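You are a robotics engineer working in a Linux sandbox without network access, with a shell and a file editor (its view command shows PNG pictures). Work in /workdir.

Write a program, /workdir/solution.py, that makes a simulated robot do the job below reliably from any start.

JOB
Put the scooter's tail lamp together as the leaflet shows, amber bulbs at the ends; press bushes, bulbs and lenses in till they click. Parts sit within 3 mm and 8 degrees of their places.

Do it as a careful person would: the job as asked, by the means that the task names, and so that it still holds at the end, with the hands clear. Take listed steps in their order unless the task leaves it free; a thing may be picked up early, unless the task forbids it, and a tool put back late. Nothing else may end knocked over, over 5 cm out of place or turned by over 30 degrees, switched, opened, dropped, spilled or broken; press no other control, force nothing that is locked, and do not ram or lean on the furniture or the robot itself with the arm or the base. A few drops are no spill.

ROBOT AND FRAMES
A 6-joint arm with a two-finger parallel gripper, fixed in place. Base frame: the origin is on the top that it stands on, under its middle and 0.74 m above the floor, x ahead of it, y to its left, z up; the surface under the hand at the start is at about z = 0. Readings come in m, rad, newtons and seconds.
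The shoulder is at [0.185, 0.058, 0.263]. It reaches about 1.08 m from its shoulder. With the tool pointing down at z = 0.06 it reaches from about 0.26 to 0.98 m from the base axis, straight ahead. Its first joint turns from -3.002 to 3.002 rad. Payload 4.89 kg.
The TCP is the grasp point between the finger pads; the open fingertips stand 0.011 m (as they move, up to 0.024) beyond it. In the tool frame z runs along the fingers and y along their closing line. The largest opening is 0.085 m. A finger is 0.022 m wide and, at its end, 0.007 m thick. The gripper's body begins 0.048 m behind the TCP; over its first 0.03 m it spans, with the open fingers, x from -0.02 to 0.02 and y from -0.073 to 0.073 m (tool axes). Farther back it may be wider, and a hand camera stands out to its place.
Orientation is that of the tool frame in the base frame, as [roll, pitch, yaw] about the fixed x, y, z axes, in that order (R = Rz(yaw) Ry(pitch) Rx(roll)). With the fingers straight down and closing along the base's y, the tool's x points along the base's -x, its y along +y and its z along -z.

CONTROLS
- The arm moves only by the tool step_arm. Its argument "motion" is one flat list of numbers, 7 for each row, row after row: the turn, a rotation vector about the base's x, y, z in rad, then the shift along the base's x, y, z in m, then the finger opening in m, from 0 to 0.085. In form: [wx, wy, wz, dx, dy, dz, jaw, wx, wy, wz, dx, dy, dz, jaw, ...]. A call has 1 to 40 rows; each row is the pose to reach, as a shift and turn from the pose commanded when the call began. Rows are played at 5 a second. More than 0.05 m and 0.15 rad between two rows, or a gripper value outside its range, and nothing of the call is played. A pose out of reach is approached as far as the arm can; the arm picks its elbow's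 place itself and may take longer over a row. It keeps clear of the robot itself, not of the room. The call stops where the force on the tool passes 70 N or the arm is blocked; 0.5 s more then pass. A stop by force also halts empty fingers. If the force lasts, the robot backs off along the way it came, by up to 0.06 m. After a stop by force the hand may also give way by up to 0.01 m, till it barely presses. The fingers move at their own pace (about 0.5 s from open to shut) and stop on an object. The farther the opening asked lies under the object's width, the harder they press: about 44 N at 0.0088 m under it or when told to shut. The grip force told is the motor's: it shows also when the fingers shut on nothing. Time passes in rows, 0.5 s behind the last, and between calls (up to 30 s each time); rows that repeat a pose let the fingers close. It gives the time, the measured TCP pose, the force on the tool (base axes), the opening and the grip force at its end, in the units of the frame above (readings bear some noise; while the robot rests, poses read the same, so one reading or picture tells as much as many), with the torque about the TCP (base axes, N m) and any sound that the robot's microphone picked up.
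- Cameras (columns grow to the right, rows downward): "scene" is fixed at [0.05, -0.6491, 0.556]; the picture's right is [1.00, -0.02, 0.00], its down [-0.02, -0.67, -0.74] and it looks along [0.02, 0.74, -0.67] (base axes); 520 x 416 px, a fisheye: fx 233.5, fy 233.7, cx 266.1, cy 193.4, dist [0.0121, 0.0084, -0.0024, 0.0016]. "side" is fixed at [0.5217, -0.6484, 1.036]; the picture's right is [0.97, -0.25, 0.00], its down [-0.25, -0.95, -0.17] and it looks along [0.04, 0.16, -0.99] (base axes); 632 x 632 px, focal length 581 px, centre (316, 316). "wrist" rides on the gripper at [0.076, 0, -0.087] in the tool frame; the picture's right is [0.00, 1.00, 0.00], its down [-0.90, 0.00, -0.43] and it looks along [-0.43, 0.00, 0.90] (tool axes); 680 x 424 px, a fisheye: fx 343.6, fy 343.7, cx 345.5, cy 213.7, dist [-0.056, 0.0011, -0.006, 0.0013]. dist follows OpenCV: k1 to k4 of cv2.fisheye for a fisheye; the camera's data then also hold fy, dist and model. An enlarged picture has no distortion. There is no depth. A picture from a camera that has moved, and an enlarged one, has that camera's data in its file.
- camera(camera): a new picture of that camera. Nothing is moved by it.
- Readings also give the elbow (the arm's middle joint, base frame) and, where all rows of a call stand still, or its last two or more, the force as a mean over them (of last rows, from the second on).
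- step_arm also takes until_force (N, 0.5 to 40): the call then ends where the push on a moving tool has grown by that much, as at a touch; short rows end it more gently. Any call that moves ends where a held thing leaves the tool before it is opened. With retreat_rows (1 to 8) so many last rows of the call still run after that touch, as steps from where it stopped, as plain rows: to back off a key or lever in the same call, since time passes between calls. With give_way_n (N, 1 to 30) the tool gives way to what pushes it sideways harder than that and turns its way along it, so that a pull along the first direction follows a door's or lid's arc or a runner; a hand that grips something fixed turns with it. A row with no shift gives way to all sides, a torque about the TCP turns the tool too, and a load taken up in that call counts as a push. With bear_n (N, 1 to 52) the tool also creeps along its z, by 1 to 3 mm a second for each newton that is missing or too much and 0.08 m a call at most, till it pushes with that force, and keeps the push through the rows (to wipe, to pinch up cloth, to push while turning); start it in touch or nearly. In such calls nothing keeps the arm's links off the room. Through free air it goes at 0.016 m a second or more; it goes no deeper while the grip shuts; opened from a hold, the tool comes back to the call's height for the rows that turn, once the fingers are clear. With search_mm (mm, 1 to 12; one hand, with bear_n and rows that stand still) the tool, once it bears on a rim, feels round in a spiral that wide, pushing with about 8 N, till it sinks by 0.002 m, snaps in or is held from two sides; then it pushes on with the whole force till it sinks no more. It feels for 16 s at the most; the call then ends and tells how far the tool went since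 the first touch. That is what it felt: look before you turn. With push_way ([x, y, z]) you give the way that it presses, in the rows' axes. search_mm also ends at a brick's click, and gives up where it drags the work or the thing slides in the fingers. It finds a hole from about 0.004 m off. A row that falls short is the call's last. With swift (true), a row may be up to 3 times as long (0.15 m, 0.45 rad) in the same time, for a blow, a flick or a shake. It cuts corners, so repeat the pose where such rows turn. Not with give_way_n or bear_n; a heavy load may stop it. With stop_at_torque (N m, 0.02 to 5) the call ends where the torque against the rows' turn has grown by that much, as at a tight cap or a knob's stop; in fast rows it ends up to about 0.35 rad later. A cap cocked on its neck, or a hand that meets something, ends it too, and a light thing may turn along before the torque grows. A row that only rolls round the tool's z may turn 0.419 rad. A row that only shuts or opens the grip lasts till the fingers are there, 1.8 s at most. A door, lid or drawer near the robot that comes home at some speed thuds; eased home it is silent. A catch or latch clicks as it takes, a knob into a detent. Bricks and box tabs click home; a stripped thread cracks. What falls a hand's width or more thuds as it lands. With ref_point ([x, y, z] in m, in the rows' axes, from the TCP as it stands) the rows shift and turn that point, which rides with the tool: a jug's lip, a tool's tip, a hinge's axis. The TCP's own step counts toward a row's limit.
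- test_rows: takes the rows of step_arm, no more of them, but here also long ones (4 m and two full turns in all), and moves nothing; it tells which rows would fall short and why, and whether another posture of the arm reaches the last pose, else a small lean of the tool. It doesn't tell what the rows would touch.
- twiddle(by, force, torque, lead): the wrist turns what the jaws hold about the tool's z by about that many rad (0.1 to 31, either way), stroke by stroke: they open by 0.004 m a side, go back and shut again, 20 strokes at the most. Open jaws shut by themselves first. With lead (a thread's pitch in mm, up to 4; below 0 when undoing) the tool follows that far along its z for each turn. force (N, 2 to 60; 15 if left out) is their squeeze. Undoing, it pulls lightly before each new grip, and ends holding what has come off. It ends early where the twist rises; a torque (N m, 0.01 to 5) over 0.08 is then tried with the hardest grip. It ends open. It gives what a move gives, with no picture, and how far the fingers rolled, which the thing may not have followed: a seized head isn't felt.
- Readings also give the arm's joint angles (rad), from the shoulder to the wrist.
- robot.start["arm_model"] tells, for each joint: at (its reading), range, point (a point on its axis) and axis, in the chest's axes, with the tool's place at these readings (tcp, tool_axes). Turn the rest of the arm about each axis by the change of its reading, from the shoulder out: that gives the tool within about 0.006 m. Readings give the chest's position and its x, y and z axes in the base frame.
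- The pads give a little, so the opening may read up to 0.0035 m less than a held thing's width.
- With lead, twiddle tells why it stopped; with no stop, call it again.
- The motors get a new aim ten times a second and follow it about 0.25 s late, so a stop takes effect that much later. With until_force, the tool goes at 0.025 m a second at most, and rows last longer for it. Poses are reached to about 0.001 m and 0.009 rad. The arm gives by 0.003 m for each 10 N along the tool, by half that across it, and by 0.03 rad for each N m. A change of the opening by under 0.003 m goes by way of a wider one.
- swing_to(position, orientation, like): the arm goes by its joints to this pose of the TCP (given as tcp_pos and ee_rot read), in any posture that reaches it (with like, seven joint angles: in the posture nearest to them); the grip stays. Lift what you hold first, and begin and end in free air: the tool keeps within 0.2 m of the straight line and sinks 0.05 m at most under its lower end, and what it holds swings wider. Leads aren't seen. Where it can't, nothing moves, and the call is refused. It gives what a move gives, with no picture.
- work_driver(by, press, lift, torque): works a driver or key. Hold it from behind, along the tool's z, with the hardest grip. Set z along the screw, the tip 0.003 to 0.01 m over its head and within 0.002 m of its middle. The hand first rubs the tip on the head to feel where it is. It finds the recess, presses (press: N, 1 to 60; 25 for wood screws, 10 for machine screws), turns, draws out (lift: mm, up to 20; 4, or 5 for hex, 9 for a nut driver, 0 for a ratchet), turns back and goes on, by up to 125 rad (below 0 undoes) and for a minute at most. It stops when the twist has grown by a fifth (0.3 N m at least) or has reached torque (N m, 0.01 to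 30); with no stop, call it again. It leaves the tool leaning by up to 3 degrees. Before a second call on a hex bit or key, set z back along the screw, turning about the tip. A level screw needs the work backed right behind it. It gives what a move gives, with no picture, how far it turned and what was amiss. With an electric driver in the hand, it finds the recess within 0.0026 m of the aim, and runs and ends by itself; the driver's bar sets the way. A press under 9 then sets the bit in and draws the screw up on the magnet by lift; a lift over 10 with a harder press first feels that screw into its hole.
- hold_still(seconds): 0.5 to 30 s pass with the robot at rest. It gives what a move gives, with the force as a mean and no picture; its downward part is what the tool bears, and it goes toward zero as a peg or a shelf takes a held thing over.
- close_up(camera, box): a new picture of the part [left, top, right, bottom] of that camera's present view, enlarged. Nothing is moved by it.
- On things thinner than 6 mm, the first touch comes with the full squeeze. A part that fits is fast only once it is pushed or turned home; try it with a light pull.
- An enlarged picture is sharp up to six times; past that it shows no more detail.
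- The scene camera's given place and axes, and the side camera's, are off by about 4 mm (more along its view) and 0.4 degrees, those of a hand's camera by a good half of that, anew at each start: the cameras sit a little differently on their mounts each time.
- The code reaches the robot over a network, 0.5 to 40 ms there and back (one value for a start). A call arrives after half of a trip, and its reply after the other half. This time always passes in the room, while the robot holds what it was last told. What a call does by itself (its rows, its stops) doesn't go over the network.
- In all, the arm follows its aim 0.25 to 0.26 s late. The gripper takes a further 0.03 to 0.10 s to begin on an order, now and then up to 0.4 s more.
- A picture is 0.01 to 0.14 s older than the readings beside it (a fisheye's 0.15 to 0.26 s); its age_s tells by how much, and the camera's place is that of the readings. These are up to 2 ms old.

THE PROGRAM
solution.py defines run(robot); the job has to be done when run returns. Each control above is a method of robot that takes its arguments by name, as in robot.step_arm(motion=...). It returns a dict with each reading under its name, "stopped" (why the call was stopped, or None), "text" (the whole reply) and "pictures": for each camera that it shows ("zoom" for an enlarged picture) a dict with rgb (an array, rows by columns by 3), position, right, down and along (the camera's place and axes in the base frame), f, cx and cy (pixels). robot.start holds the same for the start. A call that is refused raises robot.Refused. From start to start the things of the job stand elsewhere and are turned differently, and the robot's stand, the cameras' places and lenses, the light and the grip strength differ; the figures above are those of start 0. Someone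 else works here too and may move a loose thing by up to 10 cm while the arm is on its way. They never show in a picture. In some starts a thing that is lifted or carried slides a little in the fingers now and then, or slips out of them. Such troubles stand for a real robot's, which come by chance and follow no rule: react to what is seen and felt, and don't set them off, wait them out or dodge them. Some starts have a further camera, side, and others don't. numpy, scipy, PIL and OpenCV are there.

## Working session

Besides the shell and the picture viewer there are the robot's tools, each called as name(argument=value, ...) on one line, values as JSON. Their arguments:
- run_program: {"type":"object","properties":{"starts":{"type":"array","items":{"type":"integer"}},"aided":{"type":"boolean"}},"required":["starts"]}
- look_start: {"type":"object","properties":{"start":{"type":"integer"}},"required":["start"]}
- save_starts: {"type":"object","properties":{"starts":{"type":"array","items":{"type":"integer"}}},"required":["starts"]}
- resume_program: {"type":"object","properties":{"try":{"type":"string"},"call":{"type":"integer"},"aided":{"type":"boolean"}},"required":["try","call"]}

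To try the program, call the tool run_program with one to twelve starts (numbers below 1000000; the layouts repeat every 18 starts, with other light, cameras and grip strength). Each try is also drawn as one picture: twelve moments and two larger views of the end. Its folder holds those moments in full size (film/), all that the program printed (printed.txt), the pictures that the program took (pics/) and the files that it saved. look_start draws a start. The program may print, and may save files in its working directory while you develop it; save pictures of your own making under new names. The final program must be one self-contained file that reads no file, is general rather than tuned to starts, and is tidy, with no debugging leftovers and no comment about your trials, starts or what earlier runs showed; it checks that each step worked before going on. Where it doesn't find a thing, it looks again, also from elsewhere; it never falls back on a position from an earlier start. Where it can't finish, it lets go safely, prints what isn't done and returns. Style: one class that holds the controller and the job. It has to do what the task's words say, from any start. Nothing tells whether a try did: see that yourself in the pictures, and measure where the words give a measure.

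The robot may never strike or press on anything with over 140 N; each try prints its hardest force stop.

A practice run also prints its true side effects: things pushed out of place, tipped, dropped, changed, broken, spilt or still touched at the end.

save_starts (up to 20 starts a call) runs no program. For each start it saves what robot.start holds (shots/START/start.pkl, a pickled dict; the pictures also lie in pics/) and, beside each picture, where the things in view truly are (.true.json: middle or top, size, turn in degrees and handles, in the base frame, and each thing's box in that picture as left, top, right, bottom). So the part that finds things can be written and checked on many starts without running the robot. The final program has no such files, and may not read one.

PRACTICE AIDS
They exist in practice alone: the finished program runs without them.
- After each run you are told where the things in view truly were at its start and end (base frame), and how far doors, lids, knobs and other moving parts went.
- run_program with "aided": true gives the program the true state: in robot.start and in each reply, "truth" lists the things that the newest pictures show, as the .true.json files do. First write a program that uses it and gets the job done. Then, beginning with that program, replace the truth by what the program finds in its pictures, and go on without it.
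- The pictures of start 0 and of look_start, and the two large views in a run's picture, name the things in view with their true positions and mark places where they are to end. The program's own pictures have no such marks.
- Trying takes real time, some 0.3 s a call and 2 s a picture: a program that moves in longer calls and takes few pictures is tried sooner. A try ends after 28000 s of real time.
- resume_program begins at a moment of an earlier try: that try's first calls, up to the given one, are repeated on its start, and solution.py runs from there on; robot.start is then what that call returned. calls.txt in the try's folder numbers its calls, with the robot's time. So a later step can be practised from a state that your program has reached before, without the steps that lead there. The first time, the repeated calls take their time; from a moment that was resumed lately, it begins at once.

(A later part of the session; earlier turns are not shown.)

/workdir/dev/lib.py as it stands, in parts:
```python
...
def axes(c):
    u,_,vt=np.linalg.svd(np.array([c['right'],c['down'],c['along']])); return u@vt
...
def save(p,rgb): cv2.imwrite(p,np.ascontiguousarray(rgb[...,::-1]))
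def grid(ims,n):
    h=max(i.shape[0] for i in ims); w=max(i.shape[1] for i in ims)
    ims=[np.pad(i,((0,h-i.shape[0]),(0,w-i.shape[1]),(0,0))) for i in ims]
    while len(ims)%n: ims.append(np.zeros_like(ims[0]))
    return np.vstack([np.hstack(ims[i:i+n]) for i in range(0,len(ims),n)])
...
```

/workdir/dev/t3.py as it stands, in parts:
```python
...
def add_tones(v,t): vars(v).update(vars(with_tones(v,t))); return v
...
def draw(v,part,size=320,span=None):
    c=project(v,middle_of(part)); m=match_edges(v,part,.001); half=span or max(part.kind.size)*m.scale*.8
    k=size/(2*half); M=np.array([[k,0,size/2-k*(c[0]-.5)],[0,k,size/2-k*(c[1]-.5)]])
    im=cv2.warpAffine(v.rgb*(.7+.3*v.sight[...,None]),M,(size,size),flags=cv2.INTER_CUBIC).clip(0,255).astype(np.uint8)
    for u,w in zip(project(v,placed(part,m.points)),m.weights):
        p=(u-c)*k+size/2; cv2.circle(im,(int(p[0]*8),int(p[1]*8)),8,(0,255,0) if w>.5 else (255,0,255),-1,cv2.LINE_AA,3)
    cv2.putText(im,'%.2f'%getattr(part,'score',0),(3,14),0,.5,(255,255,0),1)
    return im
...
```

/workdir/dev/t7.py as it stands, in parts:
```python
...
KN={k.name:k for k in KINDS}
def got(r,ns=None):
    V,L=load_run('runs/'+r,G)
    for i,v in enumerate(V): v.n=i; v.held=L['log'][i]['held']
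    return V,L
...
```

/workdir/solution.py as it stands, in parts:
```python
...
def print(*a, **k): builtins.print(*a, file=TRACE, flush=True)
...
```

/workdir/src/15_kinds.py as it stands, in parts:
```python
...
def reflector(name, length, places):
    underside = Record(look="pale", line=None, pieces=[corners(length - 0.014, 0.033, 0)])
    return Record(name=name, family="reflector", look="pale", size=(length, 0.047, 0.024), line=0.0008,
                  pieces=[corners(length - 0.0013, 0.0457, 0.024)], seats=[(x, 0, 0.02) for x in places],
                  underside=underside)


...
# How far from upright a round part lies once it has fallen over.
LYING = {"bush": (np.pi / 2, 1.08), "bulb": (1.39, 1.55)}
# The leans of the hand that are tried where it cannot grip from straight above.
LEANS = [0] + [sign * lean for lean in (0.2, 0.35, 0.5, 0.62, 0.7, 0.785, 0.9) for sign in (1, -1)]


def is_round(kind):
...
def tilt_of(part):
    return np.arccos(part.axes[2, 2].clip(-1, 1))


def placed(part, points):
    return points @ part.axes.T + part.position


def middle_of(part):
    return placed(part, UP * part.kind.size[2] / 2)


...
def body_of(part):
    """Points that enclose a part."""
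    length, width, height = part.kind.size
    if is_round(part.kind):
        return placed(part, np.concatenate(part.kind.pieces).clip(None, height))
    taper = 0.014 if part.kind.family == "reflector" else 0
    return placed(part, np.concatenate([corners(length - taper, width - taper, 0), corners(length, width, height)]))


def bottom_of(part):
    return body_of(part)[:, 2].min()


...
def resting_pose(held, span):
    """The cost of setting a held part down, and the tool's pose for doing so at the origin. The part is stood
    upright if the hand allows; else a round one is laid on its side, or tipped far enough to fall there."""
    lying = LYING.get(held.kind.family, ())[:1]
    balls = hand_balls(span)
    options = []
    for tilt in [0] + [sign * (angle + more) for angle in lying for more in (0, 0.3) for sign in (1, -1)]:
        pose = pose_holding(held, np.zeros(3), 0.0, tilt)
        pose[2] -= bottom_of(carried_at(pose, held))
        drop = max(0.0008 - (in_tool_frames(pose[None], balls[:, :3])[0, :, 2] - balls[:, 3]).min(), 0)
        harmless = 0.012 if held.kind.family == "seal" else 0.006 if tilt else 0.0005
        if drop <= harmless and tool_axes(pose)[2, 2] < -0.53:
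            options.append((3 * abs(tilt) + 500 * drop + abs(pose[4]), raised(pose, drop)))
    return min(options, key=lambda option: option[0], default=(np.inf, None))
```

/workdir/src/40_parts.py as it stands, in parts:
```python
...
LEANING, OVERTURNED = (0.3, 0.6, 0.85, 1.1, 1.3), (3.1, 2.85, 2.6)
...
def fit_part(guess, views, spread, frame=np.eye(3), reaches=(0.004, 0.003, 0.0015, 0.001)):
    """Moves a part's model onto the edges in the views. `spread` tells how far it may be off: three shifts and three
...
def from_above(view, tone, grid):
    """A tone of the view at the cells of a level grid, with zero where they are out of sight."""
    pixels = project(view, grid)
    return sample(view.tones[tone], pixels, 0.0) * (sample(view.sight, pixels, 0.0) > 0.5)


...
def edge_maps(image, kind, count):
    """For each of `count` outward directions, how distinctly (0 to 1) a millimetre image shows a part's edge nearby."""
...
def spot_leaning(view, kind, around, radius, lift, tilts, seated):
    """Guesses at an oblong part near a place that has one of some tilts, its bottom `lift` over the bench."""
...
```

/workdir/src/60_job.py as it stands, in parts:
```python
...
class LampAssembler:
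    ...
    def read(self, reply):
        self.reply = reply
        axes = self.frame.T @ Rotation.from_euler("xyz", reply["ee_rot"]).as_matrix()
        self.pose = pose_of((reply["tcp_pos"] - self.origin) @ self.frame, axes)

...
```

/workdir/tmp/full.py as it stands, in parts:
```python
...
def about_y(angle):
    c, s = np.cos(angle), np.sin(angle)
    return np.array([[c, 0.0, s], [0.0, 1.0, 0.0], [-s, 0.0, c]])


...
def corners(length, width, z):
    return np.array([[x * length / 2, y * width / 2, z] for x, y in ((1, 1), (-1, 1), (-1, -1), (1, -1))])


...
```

```bash
cd /workdir; sed -n 421,806p src/60_job.py
```

```text
        if part is None:
            raise Lost(f"no {kind.name} was found")
        return part

    # ------------------------------------------------------------ taking hold

    def grasps(self, part, leans, span):
        """The ways to grip a span of a part with the given leans that leave room for the hand."""
        handling = HANDLING[part.kind.family]
        plain, by_rim = leans == [0] and is_upright(part), span < part.kind.size[1]
        offsets = [0, 0.002, -0.002] + ([] if plain else [0.0045, -0.0045]) + ([0.01, -0.01] if by_rim else [])
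        depths = (0.0045, 0.0) if by_rim else (handling.depth,) if plain else (handling.depth, 0.0025)
        options = itertools.product(holds_on(part, span, plain), leans, offsets, depths)
        *contact, heading, roll, skew, cost, lean, offset, depth = np.array([(*way, *more) for way, *more in options]).T
        depth = np.minimum(depth, contact[2] - 0.0008)
        turns = Rotation.from_euler("ZXY", np.column_stack([heading, roll, -lean]))
        poses = np.column_stack([*contact, turns.as_euler("ZYX") * [1, -1, 1]])
        pads = np.column_stack([offset, 0 * offset, fingertip(span) - depth - abs(skew) * span / 2])
        poses[:, :3] -= (tool_axes(poses) @ pads[..., None])[..., 0]
        cost += 0.1 * self.wrist_turn(poses) + abs(lean) + abs(roll) + 2 * by_rim
        cost += 150 * abs(offset) + 200 * (handling.depth - depth)
        for failed in self.failed_grasps:
            cost += 3 * (norm(wrap(poses - failed) * [8, 8, 8, 1, 1, 1]) < 0.3)
        closed = np.where(self.posture(raised(poses, 0.045)).reached, self.room(poses, span), -1)
        found = []
        for spare, extra in ((0.013, 0), (0.008, 0.4)):
            gaps = np.minimum(closed, self.room(poses, span + spare))
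            costs = cost + extra + 350 * np.maximum(0.006 - gaps, 0)
            found += [Record(pose=poses[i], span=span, opening=span + spare, cost=costs[i])
                      for i in np.nonzero(gaps > 0.0005)[0]]
        return found

    def choose_grasp(self, part):
        """A grasp from which the part can be put in, or else one for setting it down where it is easier to take."""
        self.rechart(without=part)
        width, resting_costs = part.kind.size[1], {}
        for leans in ([0], LEANS) if is_upright(part) and len(self.failed_grasps) < 3 else (LEANS,):
            grasps = self.grasps(part, leans, width)
            if part.kind.line and leans is LEANS:
                grasps += self.grasps(part, leans, 2 * part.kind.line)
            for grasp in grasps if leans is LEANS else []:
                held = squared_up(seen_from(grasp.pose, part))
                key = tuple(np.round(np.r_[held.position * 1000, held.axes[:, 2] * 30]))
                if key not in resting_costs:
                    resting_costs[key] = resting_pose(held, grasp.span)[0]
                grasp.cost += resting_costs[key]
            grasps = sorted((grasp for grasp in grasps if np.isfinite(grasp.cost)), key=lambda grasp: grasp.cost)
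            with suppress(Setback):
                lifted = np.array([raised(grasp.pose, 0.002) for grasp in grasps])
                return grasps[self.first_way(lifted, width + 0.013, 0.045)[0]]
        return None

    def mind_grip(self):
        """Notices a part that has left the fingers."""
        if not self.held:
            return
        give = min(HANDLING[self.held.kind.family].squeeze - 0.0012, 0.004, self.span / 2)
        if self.reply["opening"] < self.span - give or "left the tool" in (self.reply["stopped"] or ""):
            self.last_seen = self.dropped_at = middle_of(carried_at(self.pose, self.held))
            self.held = None
            raise Setback("it slipped out of the fingers")

    def pick(self, part, grasp):
        """Takes hold of a part, after a last look from just above it."""
        kind, self.span, by_rim = part.kind, grasp.span, grasp.span < part.kind.size[1]
        lowest_finger = (finger_points(grasp.opening) @ tool_axes(grasp.pose).T)[:, 2].min() + grasp.pose[2]
        above = top_of(part) + 0.016 - lowest_finger
        self.rechart()
        start = self.travel(drawn_back(grasp.pose, above), grasp.opening)
        view = self.zoom(middle_of(part), kind.size[0] * 1.3 + 0.03)
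        now = fit_part(part, [view], (0.003, 0.003, 1e-5, 1e-4, 1e-4, 0.05))
        self.debug_part("pregrasp", now, [view], part)  #D
        if now.score < 0.5 or norm(middle_of(now) - middle_of(part)) > 0.003:
            raise Setback("it is no longer where it was")
        self.settle(start)
        if (self.line(drawn_back(grasp.pose, 0.004), 0.005, until_force=5)
                or self.line(grasp.pose, 0.002, until_force=5)):
            if self.pose[2] - grasp.pose[2] > 0.002:
                self.line(start, 0.008)
                raise Setback("a finger met something")
        else:
            self.settle(grasp.pose, 0.001)
        if kind.family == "seal":
            # The pad that arrives first tips a seal, so it is centred and freed again before it is gripped.
            self.set_jaw(self.span + 0.0002)
            self.set_jaw(self.span + 0.0035)
            if middle_of(part)[2] < 0.0035 or by_rim:
                self.line(raised(self.pose, -0.004), 0.0005, until_force=1.5)
        self.set_jaw(self.span - HANDLING[kind.family].squeeze)
        self.forget(part)
        if is_on_bench(part):
            self.signs[2] += block_of(body_of(part)) > 0
        self.held = seen_from(self.pose, part) if by_rim else pinched(seen_from(self.pose, part))
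        print("  grip", (1e3 * (self.pose - grasp.pose)[:3]).round(1), self.reply["opening"], self.reply["grip_force"], "held", (middle_of(self.held) * 1e3).round(1))  #D
        self.mind_grip()
        self.rechart()
        self.rise(0.012)
        self.mind_grip()

    def look_in_hand(self):
        """Measures how the part sits in the fingers now."""
        expected = carried_at(self.pose, self.held)
        view = self.zoom(middle_of(expected), expected.kind.size[0] * 1.3 + 0.03)
        tool = tool_axes(self.pose)
        steady = fit_part(expected, [view], (0.002, 0.0003, 1e-5, 1e-4, 1e-4, 1e-4), tool, (0.002, 0.001))
        slides = [moved(expected, np.r_[tool @ [x, 0, z], 0, 0, 0])
                  for x in (0, -0.006, 0.006) for z in (0, 0.006, 0.012)]
        fits = [fit_part(guess, [view], (0.005, 0.0005, 0.005, 0.01, 0.2, 0.01), tool) for guess in slides]
        free = max(fits, key=lambda fit: fit.score - 10 * norm(fit.position - expected.position))
        self.debug_held(view, expected, steady, free)  #D
        best = free if free.score > steady.score + 0.21 and free.score > 0.6 else steady
        if best.score > 0.5:
            self.held = squared_up(seen_from(self.pose, best))

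    def let_go(self):
        """Opens a little, draws the fingers up clear of the part and gives the part as it was left."""
        part, self.held = carried_at(self.pose, self.held), None
        self.set_jaw(self.span + 0.008)
        self.rise(0.025)
        self.last_seen = middle_of(part)
        return part

    def free_spots(self, kind):
        """Places on the bench, the handiest first, where a part can stand and be taken from straight above."""
        spots = GRID[::10, ::10].reshape(-1, 3).astype(float)
        spots = spots[self.layers[0][::10, ::10].ravel() > kind.size[0] / 2 + 0.04]
        gaps = np.minimum(*(self.room(poses_over(spots, 0.04, heading), WIDEST) for heading in (0, np.pi / 2)))
        usable = (gaps > 0.012) & (abs(apart(spots, self.shoulder()) - 0.62) < 0.22)
        return ranked(spots, norm(spots - self.pose[:3]) + 0.5 * norm(spots), usable)[:150]

    def set_down(self):
        """Puts the held part on a free spot of the bench, upright if the hand allows."""
        self.look_in_hand()
        _, pose = resting_pose(self.held, self.span)
        if pose is None:
            pose = raised(self.pose * [0, 0, 1, 0, 1, 1], -bottom_of(carried_at(self.pose, self.held)))
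        spots, angles = self.free_spots(self.held.kind), np.arange(12) * np.pi / 6
        poses = np.reshape([np.r_[spot + about_z(angle) @ pose[:3], pose[3] + angle, pose[4:]]
                            for spot in spots for angle in angles], (-1, 6))
        usable = self.room(raised(poses, 0.015), self.jaw + 0.015) > 0.012
        if not is_upright(carried_at(pose, self.held)):
            for lean in (0.8, -0.8):
                usable &= self.room(poses_over(poses, 0.05, poses[:, 3], lean), self.jaw + 0.015) > 0.012
        cost = apart(poses, self.pose) + 0.5 * norm(poses[:, :2]) + 0.03 * self.wrist_turn(poses)
        goal = raised(self.travel(raised(ranked(poses, cost, usable), 0.015)), -0.015)
        print("  set down at", goal.round(3))  #D
        self.line(raised(goal, 0.003), 0.004, until_force=4)
        self.line(raised(goal, -0.003), 0.0008, until_force=2.5)
        self.mind_grip()
        print("  touched", (1e3 * (self.pose - goal)[:3]).round(1), self.reply["wrist_force"])  #D
        part = self.let_go()
        part.score = 2.0
        self.believe(part)

    def shifts_to_the_open(self, part):
        """Level shifts that take a part past its neighbours, those that leave it easiest to grip first."""
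        edge, middle = along_edges(body_of(part)), middle_of(part)
        layer = self.layers[0 if is_on_bench(part) else np.searchsorted(LEVELS, bottom_of(part)) + 1]
        shifts = np.concatenate([ring(length, 0, 24) for length in (0.02, 0.04, 0.06)])
        gaps = np.array([sample(layer, cells_of(edge + shifts[:, None] * share)) for share in np.linspace(0, 1, 7)])
        from_things = sample(self.layers[0], cells_of(edge + shifts[:, None])).min(1)
        from_walls = sample(self.layers[-4], cells_of(middle + shifts)[None])[0]
        beyond_reach = apart(middle + shifts, self.shoulder()) - 0.85
        worth = np.minimum(from_things, 0.02) + np.minimum(from_walls, 0.11) - np.maximum(beyond_reach, 0)
        unhindered = (gaps > np.minimum(gaps[0] - 0.001, 0.004)).all((0, 2))
        return ranked(shifts, 0.1 * norm(shifts) - worth, unhindered)

    def tips_on(self, point):
        """Poses, the most upright first, that have the lowest corner of the closed fingertips at a point."""
        leans, rolls = (0, 0.25, 0.4, 0.5, 0.6, 0.7, 0.8), (0, 0.25, -0.25, 0.5, -0.5, 0.7, -0.7)
        poses = np.pad(list(itertools.product(np.arange(48) * np.pi / 24, leans, rolls)), ((0, 0), (3, 0)))
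        axes = tool_axes(poses)
        tips = np.column_stack([-np.sign(axes[:, 2, :2].round(3)) * [0.011, 0.0075], np.full(len(poses), fingertip(0))])
        poses[:, :3] = point - (axes @ tips[..., None])[..., 0]
        cost = poses[:, 4] + 1.5 * abs(poses[:, 5]) + 0.05 * self.wrist_turn(poses)
        return ranked(poses, cost, self.room(raised(poses, 0.006), 0) > 0.003)[:300]

    def drag(self, part):
        """Draws a part toward the open with the closed fingertips, behind a round one and on top of any other.
        Tells whether there was a way to."""
        if is_over_lamp(middle_of(part)):
            return False
        on_top, rakes = self.tips_on(np.r_[middle_of(part)[:2], top_of(part)]), is_round(part.kind)
        for shift in self.shifts_to_the_open(part):
            poses = shifted(on_top, -0.008 * unit(shift)) if rakes else on_top
            low = raised(poses, -0.004 if rakes else 0.006)
            passed = [raised(poses, 0.03), low, shifted(low, shift / 2), shifted(low, shift)]
            usable = np.minimum.reduce([self.room(stage, 0) for stage in passed]) > 0.003
            if usable.any():
                self.rechart()
                start = self.travel(raised(poses[usable], 0.012), 0)
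                print("  drag", start.round(3), shift.round(3))  #D
                self.line(raised(start, -0.017 if rakes else -0.04), 0.002, until_force=2.5)
                print("  down", (1e3 * (self.pose - start)[:3]).round(1), self.reply["wrist_force"])  #D
                bearing = {} if rakes else {"bear_n": 4, "push_way": [0, 0, -1]}
                self.line(shifted(self.pose, shift), 0.003, **bearing)
                print("  drawn", (1e3 * (self.pose - start)[:3]).round(1), self.reply["wrist_force"])  #D
                self.rise(start[2] + 0.01 - self.pose[2])
                part.position = part.position + 0.8 * shift
                self.last_seen = middle_of(part)
                return True
        return False

    # ------------------------------------------------------------ putting in

    def clicks_due(self):
        return sum(HANDLING[part.kind.family].clicks for part in self.seated)

    def feel_in(self, goal, width):
        """Lowers the held part into its seat, feeling round where it bears on the rim. Tells whether it went in."""
        handling, clicks = HANDLING[self.held.kind.family], self.clicks
        to_rim = handling.rim - handling.release

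        def is_in():
            self.mind_grip()
            return self.clicks > clicks if handling.clicks else self.pose[2] - goal[2] < 0.0045

        if not self.line(raised(goal, to_rim + 0.003), 0.005, until_force=4):
            self.settle(raised(goal, to_rim + 0.003))
        self.mind_grip()
        if not handling.clicks:
            self.line(raised(goal, 0.0015), 0.0012, until_force=1.5)
            print("  lowered to", (1e3 * (self.pose - goal)[:3]).round(1), self.reply["wrist_force"])  #D
        for _ in range(3):
            before = self.pose
            if not is_in():
                self.stay(8, bear_n=handling.push, search_mm=width, push_way=[0, 0, -1])
                print("  search", width, "from", (1e3 * (before - goal)[:3]).round(1), "to", (1e3 * (self.pose - goal)[:3]).round(1), self.clicks, self.reply["wrist_force"], self.reply["opening"], str(self.reply["stopped"])[:30])  #D
            if before[2] - self.pose[2] < 0.0015:
                break
        return is_in() or self.pose[2] - goal[2] < (0.3 * to_rim if handling.clicks else 0.0055)

    def put_in(self, seat):
        """Brings the held part into its seat, with the fingers where there is room for them, and lets it go there."""
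        family = self.held.kind.family
        seat, hover = np.r_[seat[:2], HANDLING[family].release], HANDLING[family].hover - HANDLING[family].release
        headings = np.array([0, np.pi]) + (np.pi / 2 if family == "bush" else 0)
        poses = np.array([pose_holding(self.held, seat, heading) for heading in headings])
        gaps = self.room(raised(poses, 0.004), self.jaw + 0.008)
        cost = 0.1 * self.wrist_turn(poses) - 300 * np.minimum(gaps, 0.002)
        self.travel(raised(ranked(poses, cost, gaps > -1), hover))
        heading = headings[abs(wrap(headings - self.pose[3])).argmin()]
        for width in (2, 4, 6):
            self.look_in_hand()
            goal = pose_holding(self.held, seat, heading)
            if np.hypot(goal[4], goal[5]) > 0.25:
                raise Setback("it sits askew in the fingers")
            self.settle(raised(goal, hover), 0.001)
            if self.feel_in(goal, width):
                self.let_go()
                return
            self.rise(goal[2] + hover - self.pose[2])
            self.mind_grip()
        raise Setback("it would not go in")

    def measure_seat(self, ideal):
        """How the part in or on a seat lies; None if none is seen there."""
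        hanging = [moved(ideal, np.r_[UP * 0.003 - way * 0.002, np.cross(way, UP) * 0.09]) for way in ring(1, 0, 8)]
        on_rim = [moved(ideal, np.r_[shift, 0, 0, 0]) for shift in ring(0.004, 0.006, 8)]
        guesses, fits = [ideal] + hanging + on_rim, []
        for views in self.pairs_of_views(middle_of(ideal), ideal.kind.size[0] + 0.05):
            fits += [fit_part(guess, views, ON_SEAT, reaches=(0.002, 0.0015, 0.001)) for guess in guesses]
            part = max(fits, key=lambda fit: fit.score - 5 * norm(fit.position - ideal.position))
            self.debug_part("seat", part, views, ideal)  #D
            if part.score > 0.83:
                break
        return part if part.score > 0.65 else None

    def touch_top(self, part, opening, force):
        """Brings the fingertips down on a part till they bear with a force. Gives the pose that they came from."""
        top = np.r_[middle_of(part)[:2], top_of(part) + fingertip(opening)]
        poses = np.array([[*top, quarter * np.pi / 2, 0, 0] for quarter in range(0, 4, 2 if opening else 1)])
        self.rechart()
        start = self.travel(raised(ranked(poses, self.wrist_turn(poses), self.posture(poses).reached), 0.016), opening)
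        self.settle(raised(start, -0.012))
        self.line(raised(start, -0.024), 0.001, until_force=force)
        return start

    def press(self, part):
        """Presses on a part's top with the closed fingertips."""
        start = self.touch_top(part, 0, HANDLING[part.kind.family].push)
        print("  pressed", part.kind.name, (1e3 * (self.pose - start)[2] + 16).round(1), self.clicks)  #D
        self.rise(start[2] - self.pose[2])

    def nudge(self, part, ideal):
        """Slides a part that hangs on its collar toward its place, with a fingertip bearing on each side of its rim."""
        way = (middle_of(ideal) - middle_of(part)) * [1, 1, 0]
        way -= 0.0015 * unit(part.axes[:, 2] * [1, 1, 0]) * (part.axes[2, 2] < 0.9993)
        start = self.touch_top(part, part.kind.size[1] - 0.0045, 2)
        goal = shifted(self.pose, way)
        self.play(np.vstack([steps(self.pose, goal, 0.0006)] + [goal] * 5), bear_n=3, push_way=[0, 0, -1])
        print("  nudged", (1e3 * way).round(1), (1e3 * (self.pose - start)[:3]).round(1), self.reply["wrist_force"])  #D
        self.rise(start[2] - self.pose[2])

    def confirm(self, ideal):
        """Whether a part is home in its seat: heard to click, or seen there. Helps one that is nearly home."""
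        clicks = HANDLING[ideal.kind.family].clicks
        for attempt in range(5):
            if clicks and self.clicks > self.clicks_due():
                return True
            part = self.measure_seat(ideal)
            if part is None:
                return False
            if is_home(part, ideal) and (attempt >= 2 or not clicks):
                return True
            if clicks and apart(middle_of(part), middle_of(ideal)) > 0.0025:
                break
            if clicks:
                self.press(part)
            else:
                self.nudge(part, ideal)
        self.believe(part)
        return False

    def count_in(self, ideal):
        """Counts a part as done, and presses again on any that was heard to come loose."""
        self.seated.append(ideal)
        family = ideal.kind.family
        for part in self.seated[::-1]:
            if self.clicks < self.clicks_due() and part.kind.family == family and HANDLING[family].clicks:
                with suppress(Setback):
                    self.press(part)
        self.clicks = self.clicks_due()

    def fit_one(self, kind, seat):
        """Brings one part of a kind to a seat, starting over from a new look after any setback."""
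        ideal = Record(kind=kind, position=np.array(seat), axes=np.eye(3))
        self.last_seen, self.failed_grasps = None, []
        for _ in range(16):
            try:
                left_at_seat = self.last_seen is not None and apart(self.last_seen, ideal.position) < 0.01
                if self.held:
                    self.set_down()
                elif left_at_seat and self.confirm(ideal):
                    return self.count_in(ideal)
                part = self.find(kind)
                self.last_seen = middle_of(part)
                if is_home(part, ideal):
                    self.forget(part)
                    return self.count_in(ideal)
                grasp = self.choose_grasp(part)
                if (grasp is None or (kind.family == "lens" and grasp.cost > 2.5)) and self.drag(part):
                    continue
                if grasp is None:
                    raise Setback("there is no way to grip or move it")
                print("  grasp", "RIM" if grasp.span < 0.01 else "", grasp.pose.round(3), round(grasp.opening, 3), round(grasp.cost, 2))  #D
                self.failed_grasps.append(grasp.pose)
                self.pick(part, grasp)
                self.failed_grasps.pop()
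                if abs(grasp.pose[4:]).max() < 0.15 and is_upright(part) and grasp.span == kind.size[1]:
                    self.put_in(ideal.position)
            except Lost:
                raise
            except (Setback, self.robot.Refused) as setback:
                print(f"{kind.name}: {setback}; trying again")
                if isinstance(setback, Hemmed):
                    self.back_off()
        raise Setback(f"the {kind.name} could not be put in")

    def withdraw(self):
        """Puts down whatever is still held and takes the hand well up."""
        for step in ([self.set_down] if self.held else []) + [lambda: self.rise(max(0.18 - self.pose[2], 0))]:
            try:
                step()
            except (Setback, self.robot.Refused):
                if self.held:
                    self.line(raised(self.pose, -self.pose[2]), 0.004, until_force=3)
                    self.let_go()

    def work(self):
        tasks = [(kind, seat) for kind in KINDS for seat in kind.seats]
        try:
            self.find_lamp()
            self.search(np.zeros(3), 0.42)
            print("FOUND", [(part.kind.name, round(part.score, 2)) for part in self.loose if part.score < 0.8], len(self.loose))  #D
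            for kind, seat in tasks:
                print("==", kind.name, seat[0], self.reply["clock"])  #D
                self.fit_one(kind, seat)
            print("The lamp is put together.")
        except (Setback, self.robot.Refused) as setback:
            print(f"Stopped: {setback}. Not in place:", ", ".join(kind.name for kind, _ in tasks[len(self.seated):]))
        self.withdraw()


def run(robot):
    LampAssembler(robot).work()
```

```bash
cd /workdir; cat dev/t34.py; cat dev/res.sh; cat dev/build.sh; cat dev/off.py; cat dev/drop3.py; cat dev/debug.py; ls
```

```text
import sys,time; sys.path.insert(0,'dev')
from t7 import *
I=[]
for r,n,name,c in (('041_start91',110,'long reflector',(-159,39,15)),('039_start0',47,'square reflector',(24,-83,21)),('039_start3',54,'square reflector',(-209,21,10))):
    V,L=got(r); k=KN[name]; vs=[add_tones(V[i],L['tint']) for i in range(n,n+4)]; del V
    c=np.array(c)/1e3; best=None
    for i,v in enumerate(vs):
      gs=spot_leaning(v,k,c+[.02,.01,0],.06,0,OVERTURNED,[])
      for g in gs[:4]:
        fs=[fit_part(g,[v,w],(0.005, 0.005, 0.005, .3,.3, 0.2)) for w in vs if w is not v]; f=max(fs,key=lambda f:f.score)
        if f.score>.5 or g is gs[0]: print(r,i,round(g.rough,2),middle_of(g)*1e3,middle_of(f)*1e3,f.axes[:,2],np.array([f.scores for f in fs]).ravel(),round(bottom_of(f)*1e3,1))
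        if best is None or f.score>best.score: best=f
    I+=[draw(v,best,260) for v in vs]
save('tmp/a.png',grid(I,4))
#!/bin/bash
# dev/res.sh RUN STATE CALL NTASKS [python line]
cat > /workdir/tmp/res.py <<F

def make(robot):
    job = restored(robot, '$1', $2); job.robot.calls = $3; job.log = []
    ${5:-pass}
    return job
def go(job):
    try:
        for kind, seat in [(kind, seat) for kind in KINDS for seat in kind.seats][len(job.seated):][:$4]:
            print("==", kind.name, seat[0], job.reply["clock"]); job.fit_one(kind, seat)
    except Setback as s: print("Stopped", s)
    job.withdraw()
F
/workdir/dev/build.sh debug tmp/res.py
#!/bin/bash
# dev/build.sh final | debug [extra file]
cd /workdir
if [ "$1" = final ]; then cat src/*.py | grep -v '#D$' > solution.py
else
  cat src/*.py dev/debug.py $2 > tmp/full.py
  # debug output goes to a file, so that the tool's reply stays short
  sed -e 's/^import itertools$/import itertools, builtins\nTRACE = open("trace.txt", "w")\ndef print(*a, **k): builtins.print(*a, file=TRACE, flush=True)/' -e "s/file=__import__('sys').stdout/file=TRACE/" tmp/full.py > solution.py
fi
python3 -c "import ast;ast.parse(open('solution.py').read())"; wc -l solution.py
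# offline: a restored job with a fake robot
import sys,pickle; sys.path.insert(0,'dev')
src=''.join(open(f).read() for f in sorted(__import__('glob').glob('src/*.py')))+open('dev/debug.py').read()
exec(compile(src,'src','exec'))
class Fake:
    Refused=KeyError
    def __init__(s,start): s.start=pickle.load(open('shots/%d/start.pkl'%start,'rb'))
    def test_rows(s,**k): return {'text':''}
def offline(run,call):
    job=restored(Fake(int(run.split('start')[1])%18),run,call); job.failed_grasps=[]
    job.pose=np.array([0,-.1,.2,job.pose[3],0,0]); return job
def stood(kind,xy,axes,z=0):
    p=Record(kind=kind,position=np.zeros(3),axes=axes,score=1); p.position=np.r_[xy,0]-middle_of(p)*[1,1,0]+UP*(z-body_of(p)[:,2].min()); return p
def add_tones(v,t): vars(v).update(vars(with_tones(v,t))); return v

import random, inspect
class Dropping(Debugged):
    def fit_one(self, kind, seat):
        self.dice = random.Random(hash((round(float(self.origin[0]), 3), round(float(self.origin[1]), 3), len(self.seated), KINDS.index(kind), SEED)))
        self.to_drop, self.finds = True, 0
        try: super().fit_one(kind, seat)
        except Setback as s:
            print('  GAVE UP', s); self.withdraw()
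    def looks_for(self, kind):
        self.finds += 1
        if self.finds > 7: raise Lost('too many finds')
        yield from itertools.islice(super().looks_for(kind), 3)
    def play(self, poses, **options):
        if self.held and self.to_drop and inspect.stack()[1].function == 'travel' and inspect.stack()[2].function == 'put_in':
            self.to_drop = False
            poses = steps_through(np.vstack([self.pose, poses]), 0.02, 0.135)
            near = [i for i, p in enumerate(poses) if 0.045 < max(abs(p[0]) - 0.083, abs(p[1])) < 0.085]
            k = self.dice.choice(near) if near else self.dice.randrange(len(poses))
            poses = poses[:k + 1]
            super().play(np.vstack([poses, poses[-1:]]))
            jaw = self.jaw; self.jaw = min(jaw + 0.016, WIDEST); self.stay(3); self.jaw = jaw; self.stay(3)
            print('  DROPPED', self.held.kind.name, 'at', (carried_at(self.pose, self.held).position * 1e3).round(), self.reply['opening'])
            return 'dropped'
        return super().play(poses, **options)
SEED = 2
def make(robot): return Dropping(Counting(robot))
def go(job):
    job.find_lamp(); job.search(np.zeros(3), 0.42)
    for kind, seat in [(kind, seat) for kind in KINDS for seat in kind.seats if kind.line]:
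        print("==", kind.name, seat[0], job.reply["clock"]); job.fit_one(kind, seat)
    job.withdraw()


import pickle, time, traceback, gzip
NAMES = dict(zip(["blue mounting bush","square reflector","long reflector","amber flasher bulb","clear stop bulb","square grey seal","long grey seal","amber lens","red lens"], KINDS))
np.set_printoptions(suppress=True, linewidth=200)
class Debugged(LampAssembler):
    log = []; count = 0
    def debug_picture(self, reply, name, view):
        view.n = len(self.log); view.truth = [dict(t, p=(np.array(t['centre']) - self.origin) @ self.frame) for t in reply.get("truth") or []]
        self.log.append(dict(tag=name, picture={k: v for k, v in reply["pictures"][name].items() if k != "rgb"}, truth=reply.get("truth"), tcp=self.reply["tcp_pos"], rot=self.reply["ee_rot"], jaw=self.reply["opening"],
                             held=self.held and (self.held.kind.name, self.held.position, self.held.axes)))
    def vs_truth(self, part, view):
        ts = [t for t in view.truth if NAMES.get(t['name']) is part.kind]
        if not ts: return ''
        t = min(ts, key=lambda t: np.linalg.norm(t['p'] - middle_of(part)))
        return 'err %s tilt %s' % (((middle_of(part) - t['p']) * 1e3).round(1), t['tilt'])
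    def debug_part(self, what, part, views, before=None):
        if part is None: print('  ', what, 'NONE', [v.n for v in views], [((t['p'] * 1e3).round().tolist(), t['tilt']) for t in views[0].truth if NAMES.get(t['name']) is self.kind_now]); return
        print('  ', what, [v.n for v in views], (middle_of(part) * 1e3).round(1), 'z', part.axes[:, 2].round(2), np.round(part.scores, 2),
              'moved %s' % ((middle_of(part) - middle_of(before)) * 1e3).round(1) if before else '', self.vs_truth(part, views[-1]))
    def debug_held(self, view, expected, *fits):
        T = tool_axes(self.pose)
        print('   inhand', view.n, *['| %.2f %s %s' % (f.score, ((middle_of(f) - middle_of(expected)) @ T * 1e3).round(1), np.degrees(turn_between(expected.axes, f.axes) @ T).round(1)) for f in fits], self.vs_truth(expected, view))
    def debug_move(self, options):
        self.count += 1; stopped = self.reply['stopped']
        if self.reply.get('heard', 'snap') != 'snap' or (stopped and not options): print('     [%.0f s]' % self.reply['clock'], self.reply.get('heard', ''), (stopped or '')[:60], self.reply['opening'])
    def fit_one(self, kind, seat):
        self.checkpoint(); self.kind_now = kind
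        super().fit_one(kind, seat)
    def checkpoint(self):
        state = {k: v for k, v in vars(self).items() if k not in ('robot', 'reply', 'layers', 'bench', 'count', 'kind_now')}
        pickle.dump((state, KINDS), gzip.open('state_%d.pkl.gz' % self.robot.calls, 'wb', compresslevel=1))
        print('   (call %d)' % self.robot.calls)

class Counting:
    def __init__(self, robot, calls=0): self.inner, self.calls, self.start, self.Refused = robot, calls, robot.start, robot.Refused
    def __getattr__(self, name):
        def call(**k):
            self.calls += 1
            return getattr(self.inner, name)(**k)
        return call

def restored(robot, run, call):
    state, kinds = pickle.load(gzip.open('/workdir/runs/%s/state_%d.pkl.gz' % (run, call)))
    job = Debugged.__new__(Debugged); vars(job).update(state); job.robot = Counting(robot, call)
    for part in job.loose + job.seated: part.kind = KINDS[[k.name for k in kinds].index(part.kind.name)]
    job.failed_grasps = []; job.dropped_at = vars(job).get("dropped_at"); job.read(robot.start); job.bench = job.layers = None; job.rechart()
    return job

def make(robot): return Debugged(Counting(robot))
def go(job): job.work()

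def run(robot):
    job = make(robot)
    try:
        go(job)
    except Exception:
        traceback.print_exc(limit=-3, file=__import__('sys').stdout)
    pickle.dump(dict(log=job.log, middle=job.origin, yaw=np.arctan2(job.frame[1, 0], job.frame[0, 0]), error=job.mount_error, tint=job.tint,
                     heights=job.bench and job.bench.heights.astype(np.float16)), open('log.pkl', 'wb'))
dev
pics
runs
shots
solution.py
src
start0
tmp
```

```bash
cd /workdir; cat dev/t7.py | head -40; cat > dev/t35.py <<'F'
import sys,time; sys.path.insert(0,'dev')
from t7 import *
I=[]
for r,n,name,c in (('041_start91',110,'long reflector',(-159,39,15)),('039_start0',47,'square reflector',(24,-83,21)),('039_start3',54,'square reflector',(-209,21,10))):
    V,L=got(r); k=KN[name]; vs=[add_tones(V[i],L['tint']) for i in range(n,n+4)]; del V
    c=np.array(c)/1e3
    gs=[g for v in vs[:2] for g in spot_leaning(v,k,c+[.02,.01,0],.06,0,OVERTURNED,[])[:2]]
    for taper in (.014,.012,.011,.010,.009,.008,.006):
        k.underside.pieces=[corners(k.size[0]-taper,k.size[1]-taper,0)]
        fs=[fit_part(g,vs,(0.005, 0.005, 0.005, .3,.3, 0.2)) for g in gs]; f=max(fs,key=lambda f:f.score)
        print(r,taper,(middle_of(f)*1e3).round(1),f.axes[:,2].round(2),np.round(f.scores,2),round(f.score,2),round(bottom_of(f)*1e3,1))
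        if taper==.010: I+=[draw(v,f,260) for v in vs]
    k.underside.pieces=[corners(k.size[0]-.012,k.size[1]-.012,0)]
save('tmp/a.png',grid(I,4))
F
OMP_NUM_THREADS=1 python3 dev/t35.py
```

```text
import sys; sys.path.insert(0,'dev')
from t3 import *
KN={k.name:k for k in KINDS}
def got(r,ns=None):
    V,L=load_run('runs/'+r,G)
    for i,v in enumerate(V): v.n=i; v.held=L['log'][i]['held']
    return V,L
def held_views(r,fam):
    V,L=got(r)
    return [add_tones(v,L['tint']) for v in V if v.held and KN[v.held[0]].family in fam]
def expected(v):
    k=KN[v.held[0]]; return Record(kind=k,position=v.tcp+v.tool@v.held[1],axes=v.tool@v.held[2])
def true_of(v,part):
    ts=[t for t in v.truth if NAMES.get(t['name']) is part.kind]
    return min(ts,key=lambda t:np.linalg.norm(t['p']-middle_of(part)))
if __name__=='__main__':
  I=[]
  for r in ('016_start12','016_start10','015_start19','016_start6','015_start18','016_start5'):
    for v in held_views(r,('seal',)):
        e=expected(v); t=true_of(v,e); T=v.tool
        fits=[]
        for roll in (0,.08,-.08):
            g=moved(e,np.r_[T@[0,0,-abs(roll)*.03],T@[roll,0,0]])
            fits.append(fit_part(g,[v],(0.003,0.0005,0.003,0.08,0.1,0.01),T))
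        f=max(fits,key=lambda f:f.score)
        print(r,v.n,'true',(t['p']-middle_of(e))@T*1e3,t['tilt'],t['foot_top_z'],'fit',(middle_of(f)-middle_of(e))@T*1e3,np.degrees(turn_between(e.axes,f.axes)@T),np.array([f.score for f in fits]))
        if t['tilt']>=4 or len(I)<1: I.append(draw(v,f,400))
  save('tmp/a.png',grid(I[:6],3))
041_start91 0.014 [-158.5   37.7   18.7] [-0.05 -0.09 -0.99] [0.52 0.51 0.77 0.51] 0.5 3.0
041_start91 0.012 [-158.5   38.8   16.3] [ 0.07  0.   -1.  ] [0.99 0.89 0.99 0.95] 0.86 1.2
041_start91 0.011 [-158.6   39.    14.6] [ 0.1   0.01 -1.  ] [0.95 0.93 0.94 0.94] 0.9 -1.4
041_start91 0.01 [-158.8   39.3   13.9] [ 0.14  0.04 -0.99] [0.74 0.56 0.75 0.73] 0.55 -3.7
041_start91 0.009 [-158.9   40.    13.2] [ 0.18  0.07 -0.98] [0.58 0.49 0.83 0.51] 0.48 -5.8
041_start91 0.008 [-158.9   40.7   12.4] [ 0.22  0.12 -0.97] [0.56 0.44 0.82 0.49] 0.43 -7.3
041_start91 0.006 [-159.6   41.7   11.1] [ 0.26  0.17 -0.95] [0.4  0.42 0.7  0.47] 0.39 -9.5
039_start0 0.014 [ 23.9 -82.7  24.3] [ 0.09 -0.44 -0.89] [0.49 0.76 0.47 0.47] 0.46 0.3
039_start0 0.012 [ 23.5 -82.4  22.5] [-0.05 -0.42 -0.91] [0.97 0.98 0.66 0.98] 0.63 1.7
039_start0 0.011 [ 23.4 -83.6  20.7] [-0.06 -0.47 -0.88] [0.93 0.86 0.62 0.87] 0.6 -1.1
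039_start0 0.01 [ 23.1 -83.7  20.1] [-0.14 -0.48 -0.87] [0.61 0.71 0.42 0.43] 0.42 -3.4
039_start0 0.009 [ 22.7 -85.2  20.2] [-0.02 -0.61 -0.79] [0.72 0.44 0.39 0.38] 0.38 -5.0
039_start0 0.008 [ 22.  -85.5  19.7] [-0.03 -0.64 -0.77] [0.76 0.38 0.39 0.36] 0.35 -5.8
039_start0 0.006 [ 22.4 -85.4  20.2] [-0.27 -0.33 -0.9 ] [0.3  0.84 0.3  0.27] 0.26 -4.4
039_start3 0.014 [-208.5   20.9   13. ] [-0.07  0.03 -1.  ] [0.63 0.51 0.69 0.75] 0.49 -1.5
039_start3 0.012 [-209.1   21.2   12. ] [-0.01  0.01 -1.  ] [0.98 0.97 0.98 0.98] 0.94 -0.4
039_start3 0.011 [-209.5   21.4   11.1] [ 0.02 -0.   -1.  ] [0.9  0.95 0.97 0.94] 0.87 -1.6
039_start3 0.01 [-209.8   21.5   10.7] [ 0.04 -0.02 -1.  ] [0.64 0.67 0.77 0.87] 0.62 -2.8
039_start3 0.009 [-210.3   21.6   10.3] [ 0.06 -0.04 -1.  ] [0.6  0.57 0.55 0.79] 0.54 -3.9
039_start3 0.008 [-210.5   22.4    9.9] [ 0.08 -0.01 -1.  ] [0.6  0.38 0.61 0.68] 0.38 -4.6
039_start3 0.006 [-210.8   24.3    9.8] [ 0.12  0.04 -0.99] [0.61 0.36 0.66 0.45] 0.36 -5.4
```

```bash
cd /workdir; cp -r src tmp/src_pre_over; python3 - <<'F'
import re
p='src/15_kinds.py'; s=open(p).read()
s=s.replace('''corners(length - 0.014, 0.033, 0)''','''corners(length - 0.012, 0.035, 0)''')
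s=s.replace('''taper = 0.014 if''','''taper = 0.012 if''')
s=s.replace('''LYING = {"bush": (np.pi / 2, 1.08), "bulb": (1.39, 1.55)}
''','''LYING = {"bush": (np.pi / 2, 1.08), "bulb": (1.39, 1.55)}
# The tilts at which a part may be let go where the hand cannot turn it upright at once: on its side, tipped far
# enough to fall there, or still overturned.
HALFWAY = {"bush": (np.pi / 2, 1.87), "bulb": (1.39, 1.69), "reflector": (1.4, 1.7, np.pi)}
''')
s=s.replace('''    """The cost of setting a held part down, and the tool's pose for doing so at the origin. The part is stood
    upright if the hand allows; else a round one is laid on its side, or tipped far enough to fall there."""
    lying = LYING.get(held.kind.family, ())[:1]
''','''    """The cost of setting a held part down, as upright as the hand allows, and the tool's pose for doing so at
    the origin."""
''')
s=s.replace('''[sign * (angle + more) for angle in lying for more in (0, 0.3) for sign in (1, -1)]:''','''[sign * angle for angle in HALFWAY.get(held.kind.family, ()) for sign in (1, -1)]:''')
open(p,'w').write(s)
p='src/60_job.py'; s=open(p).read()
s=s.replace('''        offsets = [0, 0.002, -0.002] + ([] if plain else [0.0045, -0.0045]) + ([0.01, -0.01] if by_rim else [])
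''','''        offsets = [0, 0.002, -0.002] + ([] if plain else [0.0045, -0.0045])
        offsets += [0.01, -0.01] if by_rim or is_overturned(part) else []
''')
open(p,'w').write(s)
F
grep -n "face_of\|tilt_of" src/*.py; grep -n "call\|==\|slipped" runs/041_start91/trace.txt | head -40; grep -n "call\|==\|DROPPED" runs/039_start0/trace.txt runs/039_start3/trace.txt | head -40; ls runs/041_start91 runs/039_start0; sed -n 270,300p runs/041_start91/calls.txt | cut -c1-150
```

```text
src/15_kinds.py:83:def face_of(kind, tilt):
src/15_kinds.py:88:def tilt_of(part):
src/40_parts.py:42:    pieces = face_of(part.kind, tilt_of(part)).pieces
src/40_parts.py:72:        line = face_of(part.kind, tilt_of(part)).line
src/40_parts.py:234:    maps = edge_maps(from_above(view, kind.look, grid), face_of(kind, tilts[0]), 24) * unexplained
3:== blue bush -0.062 106.2
4:   (call 84)
11:== blue bush 0.062 136.9
12:   (call 111)
26:== square reflector -0.081 193.5
27:   (call 163)
36:== square reflector 0.081 238.8
37:   (call 201)
53:== long reflector 0 320.1
54:   (call 260)
62:long reflector: it slipped out of the fingers; trying again
runs/039_start0/trace.txt:3:== blue bush -0.062 93.6
runs/039_start0/trace.txt:4:   (call 73)
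runs/039_start0/trace.txt:11:== blue bush 0.062 122.1
runs/039_start0/trace.txt:12:   (call 99)
runs/039_start0/trace.txt:19:== square reflector -0.081 154.0
runs/039_start0/trace.txt:20:   (call 128)
runs/039_start0/trace.txt:25:  DROPPED square reflector at [-59. -71.  53.] 0.0425
runs/039_start0/trace.txt:35:== square reflector 0.081 219.4
runs/039_start0/trace.txt:36:   (call 190)
runs/039_start0/trace.txt:41:  DROPPED square reflector at [ 38. -32.  56.] 0.0423
runs/039_start0/trace.txt:74:== long reflector 0 533.5
runs/039_start0/trace.txt:75:   (call 440)
runs/039_start0/trace.txt:80:  DROPPED long reflector at [-107.  -33.   59.] 0.0425
runs/039_start0/trace.txt:113:== amber bulb -0.081 625.9
runs/039_start0/trace.txt:114:   (call 555)
runs/039_start0/trace.txt:121:== amber bulb 0.081 653.2
runs/039_start0/trace.txt:122:   (call 582)
runs/039_start0/trace.txt:133:== clear bulb -0.02 699.6
runs/039_start0/trace.txt:134:   (call 630)
runs/039_start0/trace.txt:141:== clear bulb 0.02 728.5
runs/039_start0/trace.txt:142:   (call 655)
runs/039_start0/trace.txt:156:== square seal -0.081 792.7
runs/039_start0/trace.txt:157:   (call 712)
runs/039_start0/trace.txt:162:  DROPPED square seal at [-144.   59.   74.] 0.0552
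runs/039_start0/trace.txt:174:== square seal 0.081 876.1
runs/039_start0/trace.txt:175:   (call 794)
runs/039_start0/trace.txt:180:  DROPPED square seal at [-7. 29. 73.] 0.0551
runs/039_start0/trace.txt:196:== long seal 0 972.5
runs/039_start0/trace.txt:197:   (call 886)
runs/039_start0/trace.txt:202:  DROPPED long seal at [-17.  64.  73.] 0.0556
runs/039_start0/trace.txt:265:== amber lens -0.081 1271.3
runs/039_start0/trace.txt:266:   (call 1135)
runs/039_start0/trace.txt:271:  DROPPED amber lens at [-54. -27.  71.] 0.0499
runs/039_start0/trace.txt:475:== amber lens 0.081 2578.8
runs/039_start0/trace.txt:476:   (call 1797)
runs/039_start0/trace.txt:481:  DROPPED amber lens at [-118.    1.   68.] 0.0501
runs/039_start0/trace.txt:687:== red lens 0 3925.1
runs/039_start0/trace.txt:688:   (call 2456)
runs/039_start0/trace.txt:693:  DROPPED red lens at [123. -20.  69.] 0.05
runs/039_start3/trace.txt:3:== blue bush -0.062 98.1
runs/039_start0:
calls.txt
film
film.png
log.pkl
pics
printed.txt
solution.py
state_1135.pkl.gz
state_128.pkl.gz
state_1797.pkl.gz
state_190.pkl.gz
state_2456.pkl.gz
state_440.pkl.gz
state_555.pkl.gz
state_582.pkl.gz
state_630.pkl.gz
state_655.pkl.gz
state_712.pkl.gz
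state_73.pkl.gz
state_794.pkl.gz
state_886.pkl.gz
state_99.pkl.gz
trace.txt

runs/041_start91:
calls.txt
film
film.png
log.pkl
pics
printed.txt
solution.py
state_111.pkl.gz
state_163.pkl.gz
state_201.pkl.gz
state_260.pkl.gz
state_84.pkl.gz
trace.txt
270 327.4 s step_arm
271 328.9 s step_arm
272 329.0 s close_up
273 330.0 s step_arm
274 331.3 s step_arm
275 332.7 s step_arm
276 334.0 s step_arm
277 335.2 s step_arm
278 335.3 s test_rows
279 337.4 s step_arm
280 337.4 s close_up
281 337.6 s test_rows
282 339.5 s step_arm
283 339.7 s test_rows
284 340.4 s step_arm
285 341.8 s step_arm
286 343.5 s step_arm
287 343.6 s close_up
288 343.7 s test_rows
289 345.4 s step_arm
290 345.5 s close_up
291 349.8 s test_rows
292 352.8 s step_arm
293 352.8 s close_up
294 357.4 s test_rows
295 360.3 s step_arm
296 360.4 s close_up
297 364.9 s test_rows
298 366.7 s step_arm
299 366.7 s close_up
300 368.8 s test_rows
```

```bash
cd /workdir; python3 - <<'F'
p='src/15_kinds.py'; s=open(p).read()
a=s.index('def face_of'); b=s.index('def placed')
s=s[:a]+'''def hides_rim(part):
    """Whether a part is a reflector that has turned over, so that its underside shows instead."""
    return part.kind.family == "reflector" and part.axes[2, 2] < -0.4


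def face_of(part):
    return part.kind.underside if hides_rim(part) else part.kind


'''+s[b:]
open(p,'w').write(s)
p='src/40_parts.py'; s=open(p).read()
s=s.replace('face_of(part.kind, tilt_of(part))','face_of(part)')
s=s.replace('''    maps = edge_maps(from_above(view, kind.look, grid), face_of(kind, tilts[0]), 24) * unexplained
''','''    face = face_of(Record(kind=kind, axes=about_y(tilts[0])))
    maps = edge_maps(from_above(view, kind.look, grid), face, 24) * unexplained
''')
open(p,'w').write(s)
p='src/60_job.py'; s=open(p).read()
s=s.replace('is_overturned(part)','hides_rim(part)')
open(p,'w').write(s)
F
sed -n 53,70p runs/041_start91/trace.txt; sed -n 35,50p runs/039_start0/trace.txt;  grep -n "call\|==\|DROPPED" runs/039_start3/trace.txt | head -16; grep -n "NONE" runs/039_start3/trace.txt | head -5
dev/res.sh 041_start91 260 285 1 "job.dropped_at = np.array([-.14,.02,.05]); job.loose = [p for p in job.loose if p.kind is not KINDS[2]]; job.loose.append(Record(kind=KINDS[2], position=np.array([-.15,.03,0]), axes=np.eye(3), score=1))"
```

```text
== long reflector 0 320.1
   (call 260)
   examined [63, 64] [-262.3  -11.8   12. ] z [0. 0. 1.] [0.99 0.99]  
  grasp  [-0.262 -0.012  0.041  0.041 -0.     0.   ] 0.06 1.77
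   pregrasp [65] [-262.3  -12.    12. ] z [0. 0. 1.] [0.93] moved [-0.  -0.2  0. ] 
  grip [-0.1  0.4  0.8] 0.0469 24.7 held [-0.2  0.  29.5]
     [337 s]  stopped in row 8: the held thing left the tool; the commande 0.0454
long reflector: a move ended early; trying again
   inhand 66 | 0.05 [ 0.1 -0.   0. ] [-0. -0. -0.] | 0.10 [-2.  -0.  -0.5] [-0.  11.8  0. ] 
long reflector: it slipped out of the fingers; trying again
   examined NONE [67, 68] []
   examined NONE [67, 69] []
   examined NONE [67, 70] []
   examined NONE [90, 91] []
   examined NONE [90, 92] []
   examined NONE [90, 93] []
   examined NONE [94, 95] []
   examined NONE [94, 96] []
== square reflector 0.081 219.4
   (call 190)
   examined [44, 45] [-178.1 -193.8   12.1] z [ 0. -0.  1.] [1. 1.]  err [-0.3  0.1 -0.2] tilt 0
  grasp [-0.178 -0.194  0.041 -0.719 -0.     0.   ] 0.06 0.02
   pregrasp [46] [-178.  -193.5   12.1] z [ 0. -0.  1.] [0.95] moved [ 0.1  0.3 -0. ] err [-0.2  0.3 -0.2] tilt 0
  grip [-0.5  0.  -0.7] 0.0472 17.5 held [-0.3  0.  28. ]
  DROPPED square reflector at [ 38. -32.  56.] 0.0423
square reflector: it slipped out of the fingers; trying again
   examined NONE [47, 48] [([-81.0, -1.0, 32.0], 0), ([24.0, -83.0, 21.0], 154)]
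   examined NONE [47, 49] [([-81.0, -1.0, 32.0], 0), ([24.0, -83.0, 21.0], 154)]
   examined NONE [47, 50] [([-81.0, -1.0, 32.0], 0), ([24.0, -83.0, 21.0], 154)]
   examined NONE [51, 52] [([-81.0, -1.0, 32.0], 0), ([24.0, -83.0, 21.0], 154)]
   examined NONE [51, 53] [([-81.0, -1.0, 32.0], 0), ([24.0, -83.0, 21.0], 154)]
   examined NONE [51, 54] [([-81.0, -1.0, 32.0], 0), ([24.0, -83.0, 21.0], 154)]
   examined NONE [74, 75] [([-81.0, -1.0, 32.0], 0), ([24.0, -83.0, 21.0], 154)]
   examined NONE [74, 76] [([-81.0, -1.0, 32.0], 0), ([24.0, -83.0, 21.0], 154)]
3:== blue bush -0.062 98.1
4:   (call 79)
11:== blue bush 0.062 126.1
12:   (call 105)
19:== square reflector -0.081 157.0
20:   (call 136)
37:  DROPPED square reflector at [-128.   22.   62.] 0.0419
53:== square reflector 0.081 302.6
54:   (call 283)
80:== long reflector 0 552.3
81:   (call 477)
91:  DROPPED long reflector at [-121.  -49.   57.] 0.0418
122:== amber bulb -0.081 665.3
123:   (call 607)
133:== amber bulb 0.081 706.1
134:   (call 647)
30:   examined NONE [46, 47] [([-161.0, 38.0, 10.0], 0), ([-282.0, -161.0, 10.0], 0)]
31:   examined NONE [46, 48] [([-161.0, 38.0, 10.0], 0), ([-282.0, -161.0, 10.0], 0)]
32:   examined NONE [46, 49] [([-161.0, 38.0, 10.0], 0), ([-282.0, -161.0, 10.0], 0)]
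39:   examined NONE [54, 55] [([-209.0, 21.0, 10.0], 180), ([-282.0, -161.0, 10.0], 0)]
40:   examined NONE [54, 56] [([-209.0, 21.0, 10.0], 180), ([-282.0, -161.0, 10.0], 0)]
1810 solution.py
```

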